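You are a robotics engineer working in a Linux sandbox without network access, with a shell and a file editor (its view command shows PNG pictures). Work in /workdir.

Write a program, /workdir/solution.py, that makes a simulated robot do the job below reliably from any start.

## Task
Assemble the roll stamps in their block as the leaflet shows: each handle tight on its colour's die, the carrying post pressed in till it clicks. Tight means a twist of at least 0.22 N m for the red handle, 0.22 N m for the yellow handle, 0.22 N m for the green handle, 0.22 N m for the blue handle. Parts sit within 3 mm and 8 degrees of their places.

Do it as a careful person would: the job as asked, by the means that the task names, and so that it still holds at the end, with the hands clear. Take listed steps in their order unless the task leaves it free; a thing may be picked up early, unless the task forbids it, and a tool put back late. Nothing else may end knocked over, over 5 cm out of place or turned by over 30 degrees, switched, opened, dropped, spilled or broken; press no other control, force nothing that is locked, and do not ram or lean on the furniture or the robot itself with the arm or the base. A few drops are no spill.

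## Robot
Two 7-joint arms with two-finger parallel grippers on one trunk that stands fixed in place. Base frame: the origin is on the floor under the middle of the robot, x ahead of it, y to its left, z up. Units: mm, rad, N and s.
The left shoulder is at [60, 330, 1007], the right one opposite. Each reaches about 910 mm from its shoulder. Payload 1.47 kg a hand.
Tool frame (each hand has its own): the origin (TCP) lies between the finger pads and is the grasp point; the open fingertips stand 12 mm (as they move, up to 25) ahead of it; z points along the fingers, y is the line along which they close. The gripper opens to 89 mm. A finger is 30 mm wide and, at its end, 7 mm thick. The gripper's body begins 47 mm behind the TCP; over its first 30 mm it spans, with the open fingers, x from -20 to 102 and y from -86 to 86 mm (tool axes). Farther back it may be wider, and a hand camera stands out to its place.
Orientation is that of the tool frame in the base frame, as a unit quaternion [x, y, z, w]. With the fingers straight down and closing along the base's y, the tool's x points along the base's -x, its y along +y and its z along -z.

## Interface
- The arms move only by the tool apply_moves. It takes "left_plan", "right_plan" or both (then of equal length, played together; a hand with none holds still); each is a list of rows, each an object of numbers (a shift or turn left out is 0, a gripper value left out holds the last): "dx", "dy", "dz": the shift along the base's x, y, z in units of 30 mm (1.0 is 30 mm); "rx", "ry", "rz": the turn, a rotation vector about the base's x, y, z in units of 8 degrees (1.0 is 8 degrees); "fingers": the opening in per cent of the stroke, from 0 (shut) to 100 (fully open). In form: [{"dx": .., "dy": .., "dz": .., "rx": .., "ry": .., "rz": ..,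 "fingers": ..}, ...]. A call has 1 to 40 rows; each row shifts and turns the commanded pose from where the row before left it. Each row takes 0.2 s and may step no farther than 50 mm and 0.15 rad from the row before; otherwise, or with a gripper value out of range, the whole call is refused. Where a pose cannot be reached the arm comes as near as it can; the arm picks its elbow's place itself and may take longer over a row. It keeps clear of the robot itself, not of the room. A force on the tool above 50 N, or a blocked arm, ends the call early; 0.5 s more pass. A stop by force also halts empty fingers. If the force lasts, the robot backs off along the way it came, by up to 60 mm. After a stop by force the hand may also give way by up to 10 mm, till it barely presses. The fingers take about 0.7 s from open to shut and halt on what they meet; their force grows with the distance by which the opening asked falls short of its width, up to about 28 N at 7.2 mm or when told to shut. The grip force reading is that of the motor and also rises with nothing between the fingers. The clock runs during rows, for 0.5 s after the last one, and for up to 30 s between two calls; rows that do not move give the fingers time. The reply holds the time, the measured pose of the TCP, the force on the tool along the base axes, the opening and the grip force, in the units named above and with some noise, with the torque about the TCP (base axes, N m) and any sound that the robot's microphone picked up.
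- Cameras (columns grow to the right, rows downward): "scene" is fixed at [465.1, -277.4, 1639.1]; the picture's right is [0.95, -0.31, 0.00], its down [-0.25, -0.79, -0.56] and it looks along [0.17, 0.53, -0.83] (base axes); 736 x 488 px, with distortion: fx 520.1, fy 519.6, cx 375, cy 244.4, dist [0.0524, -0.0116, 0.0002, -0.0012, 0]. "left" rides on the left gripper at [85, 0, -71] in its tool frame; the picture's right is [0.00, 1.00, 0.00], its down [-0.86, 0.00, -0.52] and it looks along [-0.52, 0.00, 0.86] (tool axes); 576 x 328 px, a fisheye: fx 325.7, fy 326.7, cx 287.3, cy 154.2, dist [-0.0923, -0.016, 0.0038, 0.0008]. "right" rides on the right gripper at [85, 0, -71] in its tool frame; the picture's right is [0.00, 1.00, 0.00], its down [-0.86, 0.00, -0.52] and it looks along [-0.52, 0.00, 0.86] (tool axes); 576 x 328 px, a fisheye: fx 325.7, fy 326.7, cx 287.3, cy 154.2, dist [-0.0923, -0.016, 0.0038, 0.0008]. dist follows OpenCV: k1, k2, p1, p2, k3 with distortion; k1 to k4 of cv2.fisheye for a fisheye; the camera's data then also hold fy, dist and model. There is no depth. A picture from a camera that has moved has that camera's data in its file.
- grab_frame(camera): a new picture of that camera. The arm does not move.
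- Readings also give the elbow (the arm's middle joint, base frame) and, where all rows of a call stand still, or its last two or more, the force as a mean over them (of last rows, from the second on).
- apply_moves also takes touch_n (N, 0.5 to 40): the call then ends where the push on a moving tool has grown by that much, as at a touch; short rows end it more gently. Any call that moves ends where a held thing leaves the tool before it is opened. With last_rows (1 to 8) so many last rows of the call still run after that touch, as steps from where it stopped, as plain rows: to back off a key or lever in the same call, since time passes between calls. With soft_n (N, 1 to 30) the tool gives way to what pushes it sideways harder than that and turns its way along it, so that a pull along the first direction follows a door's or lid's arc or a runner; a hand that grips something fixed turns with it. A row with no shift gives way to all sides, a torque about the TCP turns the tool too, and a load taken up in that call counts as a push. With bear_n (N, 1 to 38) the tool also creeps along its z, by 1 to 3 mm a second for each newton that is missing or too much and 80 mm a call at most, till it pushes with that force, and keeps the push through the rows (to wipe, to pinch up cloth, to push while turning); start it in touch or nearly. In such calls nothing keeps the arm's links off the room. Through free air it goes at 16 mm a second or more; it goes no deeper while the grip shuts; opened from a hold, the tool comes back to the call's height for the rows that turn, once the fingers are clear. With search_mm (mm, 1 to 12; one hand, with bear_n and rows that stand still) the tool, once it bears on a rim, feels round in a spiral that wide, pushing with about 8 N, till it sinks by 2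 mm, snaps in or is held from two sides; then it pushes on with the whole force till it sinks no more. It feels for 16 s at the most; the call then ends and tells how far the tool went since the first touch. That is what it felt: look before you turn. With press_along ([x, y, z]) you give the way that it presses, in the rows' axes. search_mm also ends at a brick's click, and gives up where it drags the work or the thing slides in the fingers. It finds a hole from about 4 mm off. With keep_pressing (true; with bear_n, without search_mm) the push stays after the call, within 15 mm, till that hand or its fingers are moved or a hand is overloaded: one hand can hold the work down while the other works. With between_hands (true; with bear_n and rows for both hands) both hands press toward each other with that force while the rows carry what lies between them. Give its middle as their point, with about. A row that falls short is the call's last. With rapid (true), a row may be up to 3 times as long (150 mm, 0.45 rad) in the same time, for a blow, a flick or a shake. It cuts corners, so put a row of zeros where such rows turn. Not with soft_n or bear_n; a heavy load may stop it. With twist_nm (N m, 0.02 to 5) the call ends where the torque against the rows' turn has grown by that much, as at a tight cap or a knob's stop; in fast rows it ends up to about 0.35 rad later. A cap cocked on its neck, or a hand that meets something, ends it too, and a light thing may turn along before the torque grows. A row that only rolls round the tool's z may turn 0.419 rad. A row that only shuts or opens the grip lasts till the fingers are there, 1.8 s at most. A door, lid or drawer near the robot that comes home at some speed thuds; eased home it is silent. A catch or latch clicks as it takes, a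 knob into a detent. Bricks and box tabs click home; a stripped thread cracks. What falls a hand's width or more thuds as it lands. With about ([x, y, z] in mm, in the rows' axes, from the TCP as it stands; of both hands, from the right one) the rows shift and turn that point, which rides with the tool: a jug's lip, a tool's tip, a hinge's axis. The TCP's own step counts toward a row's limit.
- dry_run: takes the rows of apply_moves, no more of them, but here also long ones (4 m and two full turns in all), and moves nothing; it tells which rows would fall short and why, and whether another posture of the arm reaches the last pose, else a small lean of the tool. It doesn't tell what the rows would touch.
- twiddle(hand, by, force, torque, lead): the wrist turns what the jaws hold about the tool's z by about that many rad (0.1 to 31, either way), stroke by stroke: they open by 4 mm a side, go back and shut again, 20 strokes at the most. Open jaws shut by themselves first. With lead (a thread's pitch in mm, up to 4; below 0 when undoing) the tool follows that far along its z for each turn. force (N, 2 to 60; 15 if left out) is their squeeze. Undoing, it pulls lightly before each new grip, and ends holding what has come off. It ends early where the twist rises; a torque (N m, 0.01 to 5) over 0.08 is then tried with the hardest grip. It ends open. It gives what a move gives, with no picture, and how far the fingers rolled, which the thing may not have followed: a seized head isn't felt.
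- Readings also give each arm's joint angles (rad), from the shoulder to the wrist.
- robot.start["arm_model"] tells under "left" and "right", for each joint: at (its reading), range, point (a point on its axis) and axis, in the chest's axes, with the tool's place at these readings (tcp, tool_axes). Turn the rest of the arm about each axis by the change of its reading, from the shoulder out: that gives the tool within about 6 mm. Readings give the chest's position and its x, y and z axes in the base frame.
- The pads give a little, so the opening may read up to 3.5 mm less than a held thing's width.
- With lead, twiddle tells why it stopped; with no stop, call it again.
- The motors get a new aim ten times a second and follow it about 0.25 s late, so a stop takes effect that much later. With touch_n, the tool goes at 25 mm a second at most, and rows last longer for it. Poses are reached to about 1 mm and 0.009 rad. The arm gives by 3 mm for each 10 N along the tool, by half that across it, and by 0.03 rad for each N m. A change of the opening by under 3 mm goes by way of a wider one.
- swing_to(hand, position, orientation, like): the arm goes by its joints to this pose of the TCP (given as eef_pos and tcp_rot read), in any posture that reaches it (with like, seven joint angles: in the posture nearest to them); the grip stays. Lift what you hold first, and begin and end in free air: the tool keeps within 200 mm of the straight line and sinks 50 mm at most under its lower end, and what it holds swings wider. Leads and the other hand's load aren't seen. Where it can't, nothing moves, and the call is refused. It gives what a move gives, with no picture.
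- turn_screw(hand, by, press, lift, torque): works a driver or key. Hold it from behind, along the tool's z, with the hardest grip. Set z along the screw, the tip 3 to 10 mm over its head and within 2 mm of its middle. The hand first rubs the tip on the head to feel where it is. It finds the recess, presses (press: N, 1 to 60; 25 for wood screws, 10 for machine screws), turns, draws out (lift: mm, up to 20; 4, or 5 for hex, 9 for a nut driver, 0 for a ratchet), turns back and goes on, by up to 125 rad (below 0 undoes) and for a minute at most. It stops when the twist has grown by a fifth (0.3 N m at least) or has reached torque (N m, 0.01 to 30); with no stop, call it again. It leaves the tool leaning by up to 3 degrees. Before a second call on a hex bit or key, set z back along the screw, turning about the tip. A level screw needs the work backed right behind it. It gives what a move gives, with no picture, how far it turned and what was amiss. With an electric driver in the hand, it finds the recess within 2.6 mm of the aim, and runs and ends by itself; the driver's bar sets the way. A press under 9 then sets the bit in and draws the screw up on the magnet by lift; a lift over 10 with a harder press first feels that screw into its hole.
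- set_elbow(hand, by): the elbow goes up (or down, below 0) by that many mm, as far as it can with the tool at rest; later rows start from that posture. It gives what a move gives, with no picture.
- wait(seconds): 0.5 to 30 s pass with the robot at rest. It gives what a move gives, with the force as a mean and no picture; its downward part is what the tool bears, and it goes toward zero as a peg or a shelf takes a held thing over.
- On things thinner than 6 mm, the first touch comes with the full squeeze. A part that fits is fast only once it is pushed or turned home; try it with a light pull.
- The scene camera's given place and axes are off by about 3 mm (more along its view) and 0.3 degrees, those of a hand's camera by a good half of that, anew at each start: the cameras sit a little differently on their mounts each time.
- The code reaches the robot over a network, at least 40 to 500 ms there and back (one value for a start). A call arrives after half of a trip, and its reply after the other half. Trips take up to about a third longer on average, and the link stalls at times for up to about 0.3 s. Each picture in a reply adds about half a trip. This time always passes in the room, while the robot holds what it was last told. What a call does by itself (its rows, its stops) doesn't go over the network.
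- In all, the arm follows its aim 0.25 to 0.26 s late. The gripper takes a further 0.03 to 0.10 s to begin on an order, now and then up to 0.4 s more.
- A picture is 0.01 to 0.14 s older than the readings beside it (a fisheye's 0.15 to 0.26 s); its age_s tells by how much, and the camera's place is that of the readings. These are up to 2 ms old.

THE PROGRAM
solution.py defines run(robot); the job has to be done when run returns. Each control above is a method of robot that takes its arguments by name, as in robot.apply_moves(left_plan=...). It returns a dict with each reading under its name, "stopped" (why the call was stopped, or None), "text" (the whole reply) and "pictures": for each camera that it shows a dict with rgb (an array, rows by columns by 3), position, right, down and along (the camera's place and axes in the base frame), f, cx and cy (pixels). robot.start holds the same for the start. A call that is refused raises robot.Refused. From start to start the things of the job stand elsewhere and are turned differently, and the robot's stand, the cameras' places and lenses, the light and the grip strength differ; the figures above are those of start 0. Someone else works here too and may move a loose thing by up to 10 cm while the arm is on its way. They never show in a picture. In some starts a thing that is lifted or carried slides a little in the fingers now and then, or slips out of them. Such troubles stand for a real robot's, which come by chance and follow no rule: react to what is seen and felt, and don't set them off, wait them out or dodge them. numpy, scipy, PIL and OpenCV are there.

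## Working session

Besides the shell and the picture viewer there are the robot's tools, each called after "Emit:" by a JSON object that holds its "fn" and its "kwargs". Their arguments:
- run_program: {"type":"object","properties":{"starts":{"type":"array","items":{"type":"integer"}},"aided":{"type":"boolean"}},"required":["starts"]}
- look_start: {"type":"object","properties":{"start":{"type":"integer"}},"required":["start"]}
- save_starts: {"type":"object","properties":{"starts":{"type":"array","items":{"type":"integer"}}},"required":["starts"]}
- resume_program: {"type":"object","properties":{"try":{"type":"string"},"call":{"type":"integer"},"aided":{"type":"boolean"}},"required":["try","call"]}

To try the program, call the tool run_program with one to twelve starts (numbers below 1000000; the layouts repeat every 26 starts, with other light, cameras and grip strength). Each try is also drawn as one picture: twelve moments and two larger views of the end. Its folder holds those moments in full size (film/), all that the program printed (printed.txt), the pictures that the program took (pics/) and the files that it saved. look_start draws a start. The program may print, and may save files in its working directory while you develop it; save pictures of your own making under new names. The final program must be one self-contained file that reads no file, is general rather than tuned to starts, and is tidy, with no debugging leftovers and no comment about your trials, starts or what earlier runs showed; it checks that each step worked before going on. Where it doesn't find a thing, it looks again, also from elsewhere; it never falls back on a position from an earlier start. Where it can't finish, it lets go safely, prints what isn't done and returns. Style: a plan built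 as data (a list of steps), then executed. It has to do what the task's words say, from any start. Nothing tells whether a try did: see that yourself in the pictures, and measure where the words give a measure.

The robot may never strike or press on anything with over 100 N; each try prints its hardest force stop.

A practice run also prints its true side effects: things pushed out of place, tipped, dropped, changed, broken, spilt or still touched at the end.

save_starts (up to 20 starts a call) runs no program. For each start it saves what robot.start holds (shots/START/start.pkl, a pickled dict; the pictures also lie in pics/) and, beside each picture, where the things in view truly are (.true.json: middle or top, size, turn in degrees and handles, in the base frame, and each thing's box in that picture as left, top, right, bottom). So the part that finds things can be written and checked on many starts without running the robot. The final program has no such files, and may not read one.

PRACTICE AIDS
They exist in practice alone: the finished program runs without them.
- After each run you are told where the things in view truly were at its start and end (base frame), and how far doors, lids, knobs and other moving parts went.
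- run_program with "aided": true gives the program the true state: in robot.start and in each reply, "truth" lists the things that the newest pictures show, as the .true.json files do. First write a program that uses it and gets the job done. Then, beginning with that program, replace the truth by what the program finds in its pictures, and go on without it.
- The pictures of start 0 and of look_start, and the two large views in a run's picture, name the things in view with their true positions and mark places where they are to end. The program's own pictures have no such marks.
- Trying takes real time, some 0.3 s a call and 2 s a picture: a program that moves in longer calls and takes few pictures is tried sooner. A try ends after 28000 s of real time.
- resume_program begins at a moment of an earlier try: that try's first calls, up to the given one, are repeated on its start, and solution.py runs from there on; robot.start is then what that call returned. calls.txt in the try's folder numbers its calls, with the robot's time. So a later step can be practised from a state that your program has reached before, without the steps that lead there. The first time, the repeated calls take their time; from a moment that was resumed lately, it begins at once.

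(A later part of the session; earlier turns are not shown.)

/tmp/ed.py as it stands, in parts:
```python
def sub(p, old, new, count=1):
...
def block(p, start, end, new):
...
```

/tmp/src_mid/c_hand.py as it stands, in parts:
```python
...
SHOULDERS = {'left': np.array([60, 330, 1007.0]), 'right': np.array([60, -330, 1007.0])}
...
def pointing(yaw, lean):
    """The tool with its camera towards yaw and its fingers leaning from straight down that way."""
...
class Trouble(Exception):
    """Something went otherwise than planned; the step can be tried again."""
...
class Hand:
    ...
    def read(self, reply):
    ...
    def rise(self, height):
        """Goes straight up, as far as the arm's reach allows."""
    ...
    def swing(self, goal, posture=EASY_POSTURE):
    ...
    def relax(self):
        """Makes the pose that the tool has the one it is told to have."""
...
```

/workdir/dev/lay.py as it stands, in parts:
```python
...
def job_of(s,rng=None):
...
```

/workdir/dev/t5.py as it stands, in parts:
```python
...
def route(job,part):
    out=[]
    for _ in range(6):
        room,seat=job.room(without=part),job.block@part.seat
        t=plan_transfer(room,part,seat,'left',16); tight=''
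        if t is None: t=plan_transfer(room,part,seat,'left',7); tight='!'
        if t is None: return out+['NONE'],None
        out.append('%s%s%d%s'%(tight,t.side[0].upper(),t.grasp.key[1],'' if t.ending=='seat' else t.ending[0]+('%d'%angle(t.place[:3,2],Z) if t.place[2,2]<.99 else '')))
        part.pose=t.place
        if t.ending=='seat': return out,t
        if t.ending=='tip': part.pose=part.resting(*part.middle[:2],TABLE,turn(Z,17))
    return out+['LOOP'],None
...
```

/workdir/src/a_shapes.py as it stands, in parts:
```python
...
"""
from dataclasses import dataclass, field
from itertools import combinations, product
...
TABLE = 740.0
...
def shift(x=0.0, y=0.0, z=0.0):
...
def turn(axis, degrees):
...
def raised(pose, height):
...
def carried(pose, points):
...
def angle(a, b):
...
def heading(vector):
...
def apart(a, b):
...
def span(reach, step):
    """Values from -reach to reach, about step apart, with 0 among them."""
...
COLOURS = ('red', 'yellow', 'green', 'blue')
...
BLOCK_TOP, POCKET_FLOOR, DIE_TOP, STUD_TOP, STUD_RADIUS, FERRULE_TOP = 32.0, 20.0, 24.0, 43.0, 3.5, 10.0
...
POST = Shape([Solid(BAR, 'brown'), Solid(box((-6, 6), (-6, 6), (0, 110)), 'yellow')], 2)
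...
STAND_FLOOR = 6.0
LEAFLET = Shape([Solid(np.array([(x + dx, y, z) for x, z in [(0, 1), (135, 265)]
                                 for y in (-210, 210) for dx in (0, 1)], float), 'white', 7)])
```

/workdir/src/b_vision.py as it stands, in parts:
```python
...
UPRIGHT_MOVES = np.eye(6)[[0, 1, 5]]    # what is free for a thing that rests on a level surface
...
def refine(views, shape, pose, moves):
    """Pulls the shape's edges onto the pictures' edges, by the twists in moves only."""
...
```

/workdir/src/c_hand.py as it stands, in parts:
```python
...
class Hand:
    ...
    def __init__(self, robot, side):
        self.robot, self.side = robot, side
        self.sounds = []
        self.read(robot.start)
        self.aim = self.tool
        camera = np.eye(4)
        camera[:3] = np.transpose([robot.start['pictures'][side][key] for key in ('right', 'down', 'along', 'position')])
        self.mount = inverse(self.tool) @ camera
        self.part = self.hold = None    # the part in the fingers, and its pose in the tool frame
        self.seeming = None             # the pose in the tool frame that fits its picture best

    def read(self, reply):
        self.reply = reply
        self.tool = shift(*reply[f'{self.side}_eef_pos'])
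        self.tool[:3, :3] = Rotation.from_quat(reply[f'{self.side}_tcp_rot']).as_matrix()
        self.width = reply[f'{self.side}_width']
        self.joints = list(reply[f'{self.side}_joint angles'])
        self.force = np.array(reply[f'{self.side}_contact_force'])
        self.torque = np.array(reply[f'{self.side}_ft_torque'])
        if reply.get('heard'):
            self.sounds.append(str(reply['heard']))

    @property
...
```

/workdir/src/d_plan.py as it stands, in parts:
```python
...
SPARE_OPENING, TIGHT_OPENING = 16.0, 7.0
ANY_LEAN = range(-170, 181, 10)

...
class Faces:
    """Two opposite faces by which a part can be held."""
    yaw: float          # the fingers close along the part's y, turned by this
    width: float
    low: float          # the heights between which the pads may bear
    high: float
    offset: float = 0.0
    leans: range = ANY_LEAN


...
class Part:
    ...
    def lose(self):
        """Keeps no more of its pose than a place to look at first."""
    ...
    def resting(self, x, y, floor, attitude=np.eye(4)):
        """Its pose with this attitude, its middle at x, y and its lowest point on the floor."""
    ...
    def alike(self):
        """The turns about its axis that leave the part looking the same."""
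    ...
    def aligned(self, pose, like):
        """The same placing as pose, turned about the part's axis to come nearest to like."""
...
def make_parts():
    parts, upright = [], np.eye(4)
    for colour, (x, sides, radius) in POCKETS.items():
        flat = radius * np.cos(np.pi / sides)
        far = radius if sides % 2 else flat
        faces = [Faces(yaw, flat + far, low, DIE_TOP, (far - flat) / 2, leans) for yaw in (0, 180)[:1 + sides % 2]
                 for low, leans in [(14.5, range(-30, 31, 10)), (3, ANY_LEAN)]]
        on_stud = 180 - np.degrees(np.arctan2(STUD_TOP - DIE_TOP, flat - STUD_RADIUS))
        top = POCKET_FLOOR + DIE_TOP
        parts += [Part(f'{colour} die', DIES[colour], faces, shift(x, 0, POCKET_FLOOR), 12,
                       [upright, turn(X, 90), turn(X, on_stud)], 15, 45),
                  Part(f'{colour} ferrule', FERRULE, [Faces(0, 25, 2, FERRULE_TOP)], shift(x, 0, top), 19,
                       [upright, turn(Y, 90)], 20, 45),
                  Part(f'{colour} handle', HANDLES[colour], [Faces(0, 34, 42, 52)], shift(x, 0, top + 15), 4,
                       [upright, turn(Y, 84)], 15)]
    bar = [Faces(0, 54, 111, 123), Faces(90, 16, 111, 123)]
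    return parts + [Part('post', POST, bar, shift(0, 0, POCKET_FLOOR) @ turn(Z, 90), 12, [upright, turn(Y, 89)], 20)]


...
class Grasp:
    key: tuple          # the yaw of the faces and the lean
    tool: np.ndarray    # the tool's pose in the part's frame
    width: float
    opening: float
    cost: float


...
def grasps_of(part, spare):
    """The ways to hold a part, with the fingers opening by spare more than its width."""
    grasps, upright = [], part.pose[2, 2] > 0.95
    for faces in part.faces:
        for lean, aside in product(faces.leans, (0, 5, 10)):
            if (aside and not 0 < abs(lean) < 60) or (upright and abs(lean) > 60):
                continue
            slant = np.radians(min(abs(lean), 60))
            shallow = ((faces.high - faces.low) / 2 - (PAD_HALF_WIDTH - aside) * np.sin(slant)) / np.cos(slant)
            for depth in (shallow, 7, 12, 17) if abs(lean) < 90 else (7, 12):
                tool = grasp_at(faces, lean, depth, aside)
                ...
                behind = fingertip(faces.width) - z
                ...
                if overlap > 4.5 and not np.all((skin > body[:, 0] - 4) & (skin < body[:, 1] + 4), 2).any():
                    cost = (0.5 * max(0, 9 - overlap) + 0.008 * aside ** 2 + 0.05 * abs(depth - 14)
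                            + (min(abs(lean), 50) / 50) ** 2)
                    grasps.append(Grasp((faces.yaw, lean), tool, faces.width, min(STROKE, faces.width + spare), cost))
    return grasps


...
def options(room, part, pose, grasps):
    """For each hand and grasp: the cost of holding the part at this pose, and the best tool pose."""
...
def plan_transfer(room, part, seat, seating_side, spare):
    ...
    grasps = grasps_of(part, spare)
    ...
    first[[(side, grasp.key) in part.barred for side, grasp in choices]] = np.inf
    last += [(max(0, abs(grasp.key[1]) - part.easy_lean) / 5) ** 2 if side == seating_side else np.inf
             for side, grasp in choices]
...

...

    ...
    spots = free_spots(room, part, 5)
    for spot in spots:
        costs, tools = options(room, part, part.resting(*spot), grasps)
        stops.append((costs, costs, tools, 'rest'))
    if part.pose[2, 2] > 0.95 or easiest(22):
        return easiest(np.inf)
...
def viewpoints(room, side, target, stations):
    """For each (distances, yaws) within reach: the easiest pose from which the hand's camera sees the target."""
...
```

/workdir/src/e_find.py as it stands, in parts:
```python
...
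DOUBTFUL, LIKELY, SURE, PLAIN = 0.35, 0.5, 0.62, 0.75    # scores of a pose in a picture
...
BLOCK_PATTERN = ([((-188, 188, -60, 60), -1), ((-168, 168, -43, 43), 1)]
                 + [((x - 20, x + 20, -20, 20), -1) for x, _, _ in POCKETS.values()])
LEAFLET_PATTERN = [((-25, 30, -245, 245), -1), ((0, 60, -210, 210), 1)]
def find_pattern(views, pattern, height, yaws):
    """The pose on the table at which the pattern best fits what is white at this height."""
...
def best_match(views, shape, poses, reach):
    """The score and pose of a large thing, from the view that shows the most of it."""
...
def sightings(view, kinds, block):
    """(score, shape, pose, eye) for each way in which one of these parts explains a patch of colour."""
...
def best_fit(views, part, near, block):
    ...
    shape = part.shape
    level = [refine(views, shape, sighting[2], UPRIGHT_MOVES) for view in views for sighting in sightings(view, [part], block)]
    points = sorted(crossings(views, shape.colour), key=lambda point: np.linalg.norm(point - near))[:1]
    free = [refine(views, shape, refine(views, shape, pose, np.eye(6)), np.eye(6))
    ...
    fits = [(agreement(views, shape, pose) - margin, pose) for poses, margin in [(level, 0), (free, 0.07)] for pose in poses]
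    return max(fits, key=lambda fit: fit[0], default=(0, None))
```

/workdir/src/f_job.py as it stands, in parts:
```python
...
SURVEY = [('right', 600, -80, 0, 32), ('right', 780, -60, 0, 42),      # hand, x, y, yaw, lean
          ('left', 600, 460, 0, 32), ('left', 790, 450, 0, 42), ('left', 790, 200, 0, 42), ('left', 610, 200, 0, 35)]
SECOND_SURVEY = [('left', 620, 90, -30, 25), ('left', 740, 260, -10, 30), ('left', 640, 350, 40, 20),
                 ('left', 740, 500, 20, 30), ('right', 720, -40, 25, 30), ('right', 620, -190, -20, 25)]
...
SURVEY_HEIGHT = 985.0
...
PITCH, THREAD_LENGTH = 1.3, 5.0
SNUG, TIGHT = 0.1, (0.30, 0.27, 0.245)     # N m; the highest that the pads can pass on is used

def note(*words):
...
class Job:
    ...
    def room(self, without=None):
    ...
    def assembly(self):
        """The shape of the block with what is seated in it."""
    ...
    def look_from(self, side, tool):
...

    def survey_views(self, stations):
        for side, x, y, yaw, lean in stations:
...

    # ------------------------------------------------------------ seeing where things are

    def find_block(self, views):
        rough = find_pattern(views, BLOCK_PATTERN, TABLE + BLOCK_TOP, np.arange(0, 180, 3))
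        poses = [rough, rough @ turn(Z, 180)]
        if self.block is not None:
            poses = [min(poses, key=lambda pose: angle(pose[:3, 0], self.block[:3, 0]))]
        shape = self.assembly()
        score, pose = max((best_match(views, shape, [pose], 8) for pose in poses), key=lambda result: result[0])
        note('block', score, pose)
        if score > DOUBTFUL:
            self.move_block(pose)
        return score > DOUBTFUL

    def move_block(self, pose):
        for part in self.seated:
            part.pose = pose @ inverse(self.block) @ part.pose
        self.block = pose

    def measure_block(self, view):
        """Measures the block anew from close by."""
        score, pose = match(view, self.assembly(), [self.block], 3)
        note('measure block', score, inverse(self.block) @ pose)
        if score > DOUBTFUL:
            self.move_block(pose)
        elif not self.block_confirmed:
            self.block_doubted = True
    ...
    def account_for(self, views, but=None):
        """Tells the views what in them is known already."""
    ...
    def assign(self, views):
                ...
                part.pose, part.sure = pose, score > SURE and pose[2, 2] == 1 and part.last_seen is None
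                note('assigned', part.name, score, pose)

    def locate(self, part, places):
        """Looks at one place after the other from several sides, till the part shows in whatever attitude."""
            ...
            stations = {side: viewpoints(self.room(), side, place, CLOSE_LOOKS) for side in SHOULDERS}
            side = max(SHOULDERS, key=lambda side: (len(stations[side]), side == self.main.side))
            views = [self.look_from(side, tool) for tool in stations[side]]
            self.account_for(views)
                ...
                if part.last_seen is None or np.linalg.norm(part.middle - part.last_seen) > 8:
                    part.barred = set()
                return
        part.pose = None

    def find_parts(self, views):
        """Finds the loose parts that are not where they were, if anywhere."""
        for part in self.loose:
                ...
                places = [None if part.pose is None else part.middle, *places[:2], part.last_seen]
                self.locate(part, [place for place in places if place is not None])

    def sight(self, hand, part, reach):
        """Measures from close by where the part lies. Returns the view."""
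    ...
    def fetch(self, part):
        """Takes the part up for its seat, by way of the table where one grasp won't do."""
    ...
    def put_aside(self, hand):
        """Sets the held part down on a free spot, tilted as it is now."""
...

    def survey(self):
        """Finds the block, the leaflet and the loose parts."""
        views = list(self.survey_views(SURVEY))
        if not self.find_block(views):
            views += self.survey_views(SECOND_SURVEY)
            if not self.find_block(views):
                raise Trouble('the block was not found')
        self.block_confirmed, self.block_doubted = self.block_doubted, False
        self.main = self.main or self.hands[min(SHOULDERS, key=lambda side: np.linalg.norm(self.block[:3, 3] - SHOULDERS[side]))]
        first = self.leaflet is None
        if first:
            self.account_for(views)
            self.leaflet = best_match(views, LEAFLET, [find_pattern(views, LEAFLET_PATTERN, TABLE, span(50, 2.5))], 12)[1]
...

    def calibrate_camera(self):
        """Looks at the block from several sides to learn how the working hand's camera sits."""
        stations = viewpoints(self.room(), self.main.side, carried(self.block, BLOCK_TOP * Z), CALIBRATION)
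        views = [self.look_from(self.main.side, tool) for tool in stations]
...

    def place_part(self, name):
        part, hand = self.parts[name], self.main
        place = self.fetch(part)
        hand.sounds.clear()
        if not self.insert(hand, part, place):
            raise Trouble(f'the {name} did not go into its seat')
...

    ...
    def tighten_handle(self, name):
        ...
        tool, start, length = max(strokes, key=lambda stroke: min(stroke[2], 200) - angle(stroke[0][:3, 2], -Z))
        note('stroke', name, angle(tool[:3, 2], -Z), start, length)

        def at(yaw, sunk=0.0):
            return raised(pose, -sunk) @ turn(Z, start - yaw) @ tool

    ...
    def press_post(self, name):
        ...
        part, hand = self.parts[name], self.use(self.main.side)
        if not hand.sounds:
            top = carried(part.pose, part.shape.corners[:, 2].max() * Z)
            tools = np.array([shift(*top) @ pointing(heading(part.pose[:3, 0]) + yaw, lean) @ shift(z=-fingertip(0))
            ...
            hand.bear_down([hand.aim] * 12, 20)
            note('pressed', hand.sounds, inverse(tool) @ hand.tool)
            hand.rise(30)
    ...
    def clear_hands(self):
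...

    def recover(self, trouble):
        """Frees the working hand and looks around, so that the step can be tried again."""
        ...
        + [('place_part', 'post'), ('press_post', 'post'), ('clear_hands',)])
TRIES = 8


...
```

```bash
cd /workdir && grep -h "reply" runs/016_start*/log.txt | cut -c1-150; cat > /tmp/e3.py <<'EOF'
exec(open('/workdir/dev/ed.py').read())
F='f_job.py'; D='d_plan.py'
sub(D, "ANY_LEAN = range(-170, 181, 10)", "ANY_LEAN = (*range(-170, -60, 10), *range(-60, 60, 5), *range(60, 181, 10))")
sub(D, "    leans: range = ANY_LEAN\n", "    leans: tuple = ANY_LEAN\n    cost: float = 0.0\n")
sub(D, """                 for low, leans in [(14.5, range(-30, 31, 10)), (3, ANY_LEAN)]]
""", """                 for low, leans in [(14.5, range(-30, 31, 5)), (3, ANY_LEAN)]]
        faces += [Faces(yaw, 2 * STUD_RADIUS, DIE_TOP + 3, STUD_TOP, 0, (45, 50), 10) for yaw in range(0, 360 // sides, 12)]
""")
sub(D, "cost = (0.5 * max(0, 9 - overlap)", "cost = (faces.cost + 0.5 * max(0, 9 - overlap)")
sub(D, """    for spot in spots:
        costs, tools = options(room, part, part.resting(*spot), grasps)
        stops.append((costs, costs, tools, 'rest'))
    if part.pose""", """    for yaw, spot in product(np.arange(0, 360 / len(part.alike()), 30), spots):
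        costs, tools = options(room, part, part.resting(*spot, turn(Z, yaw)), grasps)
        stops.append((costs, costs, tools, 'rest'))
    if part.pose""")
sub(D, "Grasp((faces.yaw, lean), tool,", "Grasp((faces.yaw, faces.width, lean), tool,")
sub(D, "    key: tuple          # the yaw of the faces and the lean", "    key: tuple          # the yaw and width of the faces, and the lean")
sub(D, "abs(grasp.key[1]) - part.easy_lean", "abs(grasp.key[2]) - part.easy_lean")
sub('e_find.py', """    level = [refine(views, shape, sighting[2], UPRIGHT_MOVES) for view in views for sighting in sightings(view, [part], block)]
""", """    level = [block @ part.seat] + [sighting[2] for view in views for sighting in sightings(view, [part], block)]
    level = [refine(views, shape, pose, UPRIGHT_MOVES) for pose in level]
""")
sub('e_find.py', "key=lambda fit: fit[0], default=(0, None))", "key=lambda fit: fit[0])")
sub('c_hand.py', """        self.sounds = []
""", """        self.clicked = False
""")
sub('c_hand.py', """        if reply.get('heard'):
            self.sounds.append(str(reply['heard']))
""", """        self.clicked |= any(sound in str(reply.get('heard')) for sound in ('snap', 'click'))
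""")
block(F, '    def find_block(', '    def move_block(', '''    def find_block(self, views):
        rough = find_pattern(views, BLOCK_PATTERN, TABLE + BLOCK_TOP, np.arange(0, 180, 3))
        poses = [rough, rough @ turn(Z, 180)]
        if self.block is not None:
            poses = [min(poses, key=lambda pose: angle(pose[:3, 0], self.block[:3, 0]))]
        shape = self.assembly()
        for view in views:
            view.known = []
        score, pose = max((best_match(views, shape, [pose], 8) for pose in poses), key=lambda result: result[0])
        note('block', score, pose)
        if score > DOUBTFUL:
            self.move_block(pose)
            self.block_confirmed, self.block_doubted = self.block_doubted, False
        return score > DOUBTFUL

    def find_leaflet(self, views):
        if self.leaflet is None:
            self.account_for(views)
            score, pose = best_match(views, LEAFLET, [find_pattern(views, LEAFLET_PATTERN, TABLE, span(50, 2.5))], 12)
            note('leaflet', score, pose)
            self.leaflet = pose if score > DOUBTFUL else None
        return self.leaflet is not None

''')
sub(F, """            side = max(SHOULDERS, key=lambda side: (len(stations[side]), side == self.main.side))
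""", """            side = max(SHOULDERS, key=lambda side: (len(stations[side]), self.hands[side] is self.main))
            if not stations[side]:
                continue
""")
sub(F, """                    part.barred = set()
                return
""", """                    part.barred = set()
                seat = part.aligned(self.block @ part.seat, pose)
                if apart(pose, seat) < 2.5 and angle(pose[:3, 0], seat[:3, 0]) + angle(pose[:3, 2], Z) < 8:
                    part.pose, part.seated = seat, True
                return
""")
sub(F, """                self.locate(part, [place for place in places if place is not None])
""", """                self.locate(part, [place for place in places if place is not None])
        return all(part.sure for part in self.loose)
""")
sub(F, "        \"\"\"Finds the loose parts that are not where they were, if anywhere.\"\"\"", "        \"\"\"Finds the loose parts that are not known to be anywhere. Returns whether all were found.\"\"\"")
sub(F, """                note('assigned', part.name, score, pose)
""", """                if shape is POST and part.sure:
                    self.stand, part.pose = pose, raised(pose, STAND_FLOOR)
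                note('assigned', part.name, score, pose)
""")
block(F, '    def survey(self):', '    def calibrate_camera', '''    def survey(self):
        """Finds the block, the leaflet and the loose parts, from more places if need be."""
        views = []
        for stations in (SURVEY, SECOND_SURVEY):
            views += [self.look_from(side, shift(x, y, SURVEY_HEIGHT) @ pointing(yaw, lean)) for side, x, y, yaw, lean in stations]
            in_sight = self.find_block(views) and self.find_leaflet(views)
            if in_sight and self.find_parts(views):
                return
        if not in_sight:
            raise Trouble('the block or the leaflet was not found')

''')
block(F, '    def survey_views(', '    # ------------------------------------------------------------ seeing', '')
sub(F, """        stations = viewpoints(self.room(), self.main.side, carried""", """        self.main = self.hands[min(SHOULDERS, key=lambda side: np.linalg.norm(self.block[:3, 3] - SHOULDERS[side]))]
        stations = viewpoints(self.room(), self.main.side, carried""")
sub(F, """        place = self.fetch(part)
        hand.sounds.clear()
""", """        if part.seated:
            return
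        place = self.fetch(part)
        hand.clicked = False
""")
sub(F, """        place = self.fetch(part)
        start, length""", """        if part.seated:
            return
        place = self.fetch(part)
        start, length""")
sub(F, """        note('stroke', name, angle(tool[:3, 2], -Z), start, length)
""", """        note('stroke', name, angle(tool[:3, 2], -Z), start, length)
        if length < 30:
            raise Trouble(f'there is no room to turn the {name}')
""")
sub(F, "        if not hand.sounds:\n            top", "        if not hand.clicked:\n            top")
sub(F, "note('pressed', hand.sounds,", "note('pressed', hand.clicked,")
sub(F, "        if not hand.sounds:\n            raise", "        if not hand.clicked:\n            raise")
block(F, '    def recover(', None, '''    # ------------------------------------------------------------ when a step goes wrong

    def free_hand(self, trouble):
        """Lifts the working hand clear and sets down what it still holds."""
        hand = self.busy
        if hand:
            hand.relax()
            if hand.part and (isinstance(trouble, Slip) or hand.width < 2):
                hand.part.pose = hand.part.resting(*hand.tool[:2, 3], TABLE)
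                hand.part.lose()
                hand.part = None
            hand.rise(40)
            if hand.turned_over:
                hand.rise(SURVEY_HEIGHT - hand.tool[2, 3])
                hand.swing(hand.aim)
            if hand.part:
                self.put_aside(hand)

    def attempt(self, action, *arguments):
        """Does a step, looking around anew after a mishap. Returns the trouble that it could not get past."""
        trouble = None
        for _ in range(TRIES):
            try:
                note('STEP', action, *arguments)
                if trouble:
                    self.free_hand(trouble)
                    if self.main and (self.block_doubted or not all(part.sure for part in self.loose)):
                        self.survey()
                getattr(self, action)(*arguments)
                return None
            except (Trouble, self.robot.Refused) as error:
                note('TROUBLE', error)
                trouble = error
        return trouble

    def give_up(self, trouble):
        with suppress(Trouble, self.robot.Refused):
            self.free_hand(trouble)
        with suppress(Trouble, self.robot.Refused):
            self.clear_hands()


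PLAN = ([('get_ready',), ('survey',), ('calibrate_camera',)]
        + [('place_part', f'{colour} die') for colour in COLOURS]
        + [('place_part', f'{colour} ferrule') for colour in COLOURS]
        + [(action, f'{colour} handle') for colour in COLOURS for action in ('start_handle', 'tighten_handle')]
        + [('place_part', 'post'), ('press_post', 'post'), ('clear_hands',)])


def run(robot):
    job = Job(robot)
    for number, step in enumerate(PLAN):
        trouble = job.attempt(*step)
        if trouble:
            job.give_up(trouble)
            undone = dict.fromkeys(name for _, *names in PLAN[number:] for name in names)
            print(f'Stopped, as {trouble}. Not fitted: {", ".join(undone) or "nothing"}.')
            return
    print('All four stamps are assembled and the post has clicked.')
''')
sub(F, "SNUG, TIGHT =", "TRIES = 8\nSNUG, TIGHT =")
sub('a_shapes.py', "from dataclasses", "from contextlib import suppress\nfrom dataclasses")
EOF
python3 /tmp/e3.py && dev/build.sh debug && sed -i 's/t.grasp.key\[1\]/t.grasp.key[2]/; s/^        out.append(.%s%s%d%s.%(tight,/        out.append("%s%s%d%s"%(tight+"s"*int(t.grasp.width<8),/' dev/t5.py && (OMP_NUM_THREADS=1 python3 dev/t5.py all $(seq 0 12) > /tmp/a.txt 2>&1 & OMP_NUM_THREADS=1 python3 dev/t5.py all $(seq 13 25) > /tmp/b.txt 2>&1; wait); cat /tmp/a.txt /tmp/b.txt | sed 's/([^)]*)//g'
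```

```text
174 341s p53    reply None stopped in row 5 (left hand): it sank and bears again, or is held from two sides; the commanded pose is now the measured on
464 1164s p94    reply snap None 
36 89s p15    reply None stopped in row 7 (left hand): the held thing left the tool; the commanded pose is now the measured one 
94 216s p34    reply None stopped in row 9 (left hand): the held thing left the tool; the commanded pose is now the measured one 
51 99s p20    reply None stopped in row 7 (left hand): the held thing left the tool; the commanded pose is now the measured one 
452 1028s p96    reply snap stopped in row 14 (left hand): the force on the tool changed by as much as was asked; the commanded pose now lies on the r
1504 solution.py
0 L0 L0 L30r>L5 L10 L0 L0 L5 L10 R25r>L10 L10 L15 L15 L55r>L10 24s
1 L0 L0 L5 L10 L0 L0 L5 L10 R10r>L10 L10 L15 L15 R25r>L15 26s
2 L5 L5 L20 L10 L5 L5 L5 L10 R10r>L15 L10 L20 L15 R35r>L15 21s
3 L10 L0 L35r>L5 L15 L0 L0 L5 L20 R5r>L5 L10 L20 L15 R45r>L10 24s
4 L5 L0 L30r>L0 L0 L5 L0 L0 L0 L20 L15 R35r>L10 L10 R30r>L10 22s
5 L0 L0 L20 L10 L0 L0 L0 L10 R10r>L10 L10 L15 L15 R40r>L10 20s
6 L0 L0 L30r>L10 L15 L0 L0 L10 L20 R15r>L10 L10 L15 L15 R25r>L15 22s
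7 L15 L10 L15 L15 L15 L10 L10 L10 R10r>L15 L15 L15 L15 R30r>L15 18s
8 L0 L0 L30r>L10 L15 L0 L0 L10 L20 R5r>L10 L10 L15 L15 R20r>L15 22s
9 L15 L0 L35r>L0 L0 L0 L0 L0 L5 R10r>L10 L10 L20 L15 R20r>L10 26s
10 L15 L10 L45r>L5 L10 L15 L10 L5 L5 R10r>L15 L15 L15 L15 R35r>L15 23s
11 L10 L5 L10 L10 L5 L5 L5 L10 L20 L10 L15 R10r>L15 R30r>L15 19s
12 L5 L0 L30r>L0 L0 L5 L0 L0 L0 R20r>L10 L10 L15 L15 R35r>L10 22s
13 L0 L0 L5 L10 L0 L0 L0 L10 R15r>L10 L10 L15 L20 R60r>L10 22s
14 L0 L5 L20 L10 L0 L0 L5 L10 R15r>L10 L10 L15 L15 R20r>L15 23s
15 L0 L0 L15 L5 L0 L0 L0 L5 L20 L10 L15 L15 R35r>L10 20s
16 L0 L0 L30r>L10 L15 L0 L0 L10 L20 L20 L10 L15 L20 R20r>L15 19s
17 L20 L5 sL50r>L10 L15 L0 L5 L10 L15 R10r>L10 L15 L15 L15 R25r>L15 23s
18 L0 L5 L40r>L5 L15 L0 L5 L5 L15 L20 L15 L15 L15 R30r>L15 15s
19 L15 L0 L5 L10 L5 L0 L5 L5 L20 L10 L15 L15 L30 13s
20 L0 L5 L15 L15 L0 L5 L10 L20 R10r>L15 L20 L15 L15 R25r>L15 18s
21 L20 L0 L10 L15 L0 L0 L5 L20 R15r>L10 L10 L15 L15 R40r>L15 19s
22 L5 L0 L15 L15 L0 L0 L5 L15 R10r>L10 L10 L15 L15 R25r>L10 20s
23 L0 L0 L40r>L10 L15 L0 L0 L10 L20 L20 L10 L15 L15 R25r>L15 19s
24 L0 L0 L15 L15 L0 L0 L5 L15 R10r>L5 L20 L15 L15 R55r>L10 21s
25 L0 L0 L40r>L5 L15 L0 L0 L5 L15 R15r>L10 L15 L15 L15 R50r>L15 24s
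```

```bash
cd /workdir && cat > dev/t8.py <<'EOF'
import sys; sys.argv=[sys.argv[0],'none']+sys.argv[1:]; exec(open('/workdir/dev/t5.py').read())
rng=np.random.default_rng(int(sys.argv[2])); N=int(sys.argv[3]); kinds=sys.argv[4].split(',')
for kind in kinds:
  for k in range(N):
    s=rng.integers(26); job=job_of(s); rest=int(kind[-1]); n='post' if kind.startswith('post') else COLOURS[rng.integers(4)]+' '+kind[:-1]; part=job.parts[n]
    for st in PLAN:
        if st[1:]==(n,): break
        if st[0] in('place_part','start_handle'): p=job.parts[st[1]]; p.pose=job.block@p.seat
    room=job.room(without=part); a,b=part.pose[:3,3],(job.block@part.seat)[:3,3]
    while True:
        c=a+(b-a)*rng.random()+rng.normal(0,35,3); pose=part.resting(c[0],c[1],TABLE,turn(Z,rng.uniform(0,360))@part.rests[rest])
        cells=room.cells(carried(pose,part.shape.skin))
        if c[0]>530 and c[1]<585 and room.tight[cells[:,0],cells[:,1]].max()==TABLE: break
    part.pose=pose; t0=time.time(); gap=cv2.distanceTransform((room.tight==TABLE).astype(np.uint8),cv2.DIST_L2,5)[cells[:,0],cells[:,1]].min()*2+4
    print(kind,s,n[0],c[:2].round(),'ax%d gap%d'%(heading(pose[:3,2]),gap),'>'.join(route(job,part)[0]),'%.0fs'%(time.time()-t0),flush=True)
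EOF
(OMP_NUM_THREADS=1 timeout 560 python3 dev/t8.py 1 7 die2,die1,die0 > /tmp/a.txt 2>&1 & OMP_NUM_THREADS=1 timeout 560 python3 dev/t8.py 2 6 handle1,ferrule1,post1,ferrule0 > /tmp/b.txt 2>&1; wait); cat /tmp/a.txt /tmp/b.txt
```

```text
die2 12 g [809. 466.] ax-179 gap89 NONE 1s
die2 1 y [665. 449.] ax134 gap43 L-90t45>L0 6s
die2 11 b [648. 317.] ax3 gap14 L140r139>L110t45>L10 20s
die2 8 b [573. 441.] ax79 gap109 L100t45>L15 8s
die2 16 y [595. 477.] ax11 gap40 L110t45>L0 5s
die2 12 r [709. 418.] ax-25 gap29 L110t45>L5 13s
die2 14 y [624. 582.] ax137 gap51 L-80t45>L5 5s
die1 19 y [628. 423.] ax-175 gap38 L-70t45>L0 5s
die1 4 g [840. 384.] ax74 gap23 NONE 1s
die1 5 g [772. 502.] ax22 gap84 NONE 1s
die1 23 g [864. 327.] ax16 gap47 NONE 1s
die1 23 b [661. 192.] ax70 gap16 !L150r90>R-40r>L15 13s
die1 11 y [664. 318.] ax49 gap17 L130r90>L70t45>L5 10s
die1 17 b [661. 311.] ax72 gap10 sL50t45>L15 7s
die0 25 b [586. 409.] ax0 gap91 L15 1s
die0 0 y [634. 411.] ax0 gap30 L0 0s
die0 1 g [715. 515.] ax0 gap133 L5 0s
die0 3 r [805. 373.] ax0 gap60 L15 1s
die0 3 y [670. 543.] ax0 gap112 L0 0s
die0 20 b [641. 315.] ax0 gap36 L15 1s
die0 12 y [693. 408.] ax0 gap33 L0 0s
handle1 21 y [657.  14.] ax-157 gap12 L80r>L10 6s
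handle1 6 r [681. 108.] ax-41 gap12 NONE 1s
handle1 13 g [756. -19.] ax-36 gap8 R80r>L15 6s
handle1 8 b [695.  -5.] ax146 gap16 L-55r>L15 6s
handle1 9 r [ 656. -213.] ax-178 gap73 L-45r>L10 6s
handle1 11 b [ 720. -231.] ax2 gap97 R80r>L15 6s
ferrule1 22 r [564. 233.] ax102 gap28 NONE 17s
ferrule1 17 b [554. 152.] ax160 gap140 NONE 17s
ferrule1 15 b [668.  66.] ax-9 gap6 NONE 1s
ferrule1 9 g [601. 156.] ax1 gap67 NONE 16s
ferrule1 0 b [666. 110.] ax-65 gap14 NONE 1s
ferrule1 13 r [681. 384.] ax129 gap10 NONE 1s
post1 10 p [786.  10.] ax-137 gap6 NONE 0s
post1 18 p [ 754. -101.] ax16 gap20 NONE 0s
post1 1 p [825. -61.] ax169 gap9 NONE 0s
post1 17 p [812. -30.] ax150 gap11 NONE 0s
post1 23 p [848.  14.] ax58 gap9 NONE 0s
post1 3 p [796. -40.] ax-131 gap25 NONE 0s
ferrule0 17 b [682. 106.] ax0 gap8 L-5r>L20 5s
ferrule0 5 r [531. 266.] ax0 gap62 L0 1s
ferrule0 8 r [646. 265.] ax0 gap22 L0 1s
ferrule0 22 b [614. 122.] ax0 gap63 L15 1s
ferrule0 3 b [671.  28.] ax0 gap22 L15 1s
ferrule0 25 b [629. 117.] ax0 gap48 L15 1s
```

```bash
cd /workdir && cp -r src /tmp/src_017
```

```text
(no output)
```

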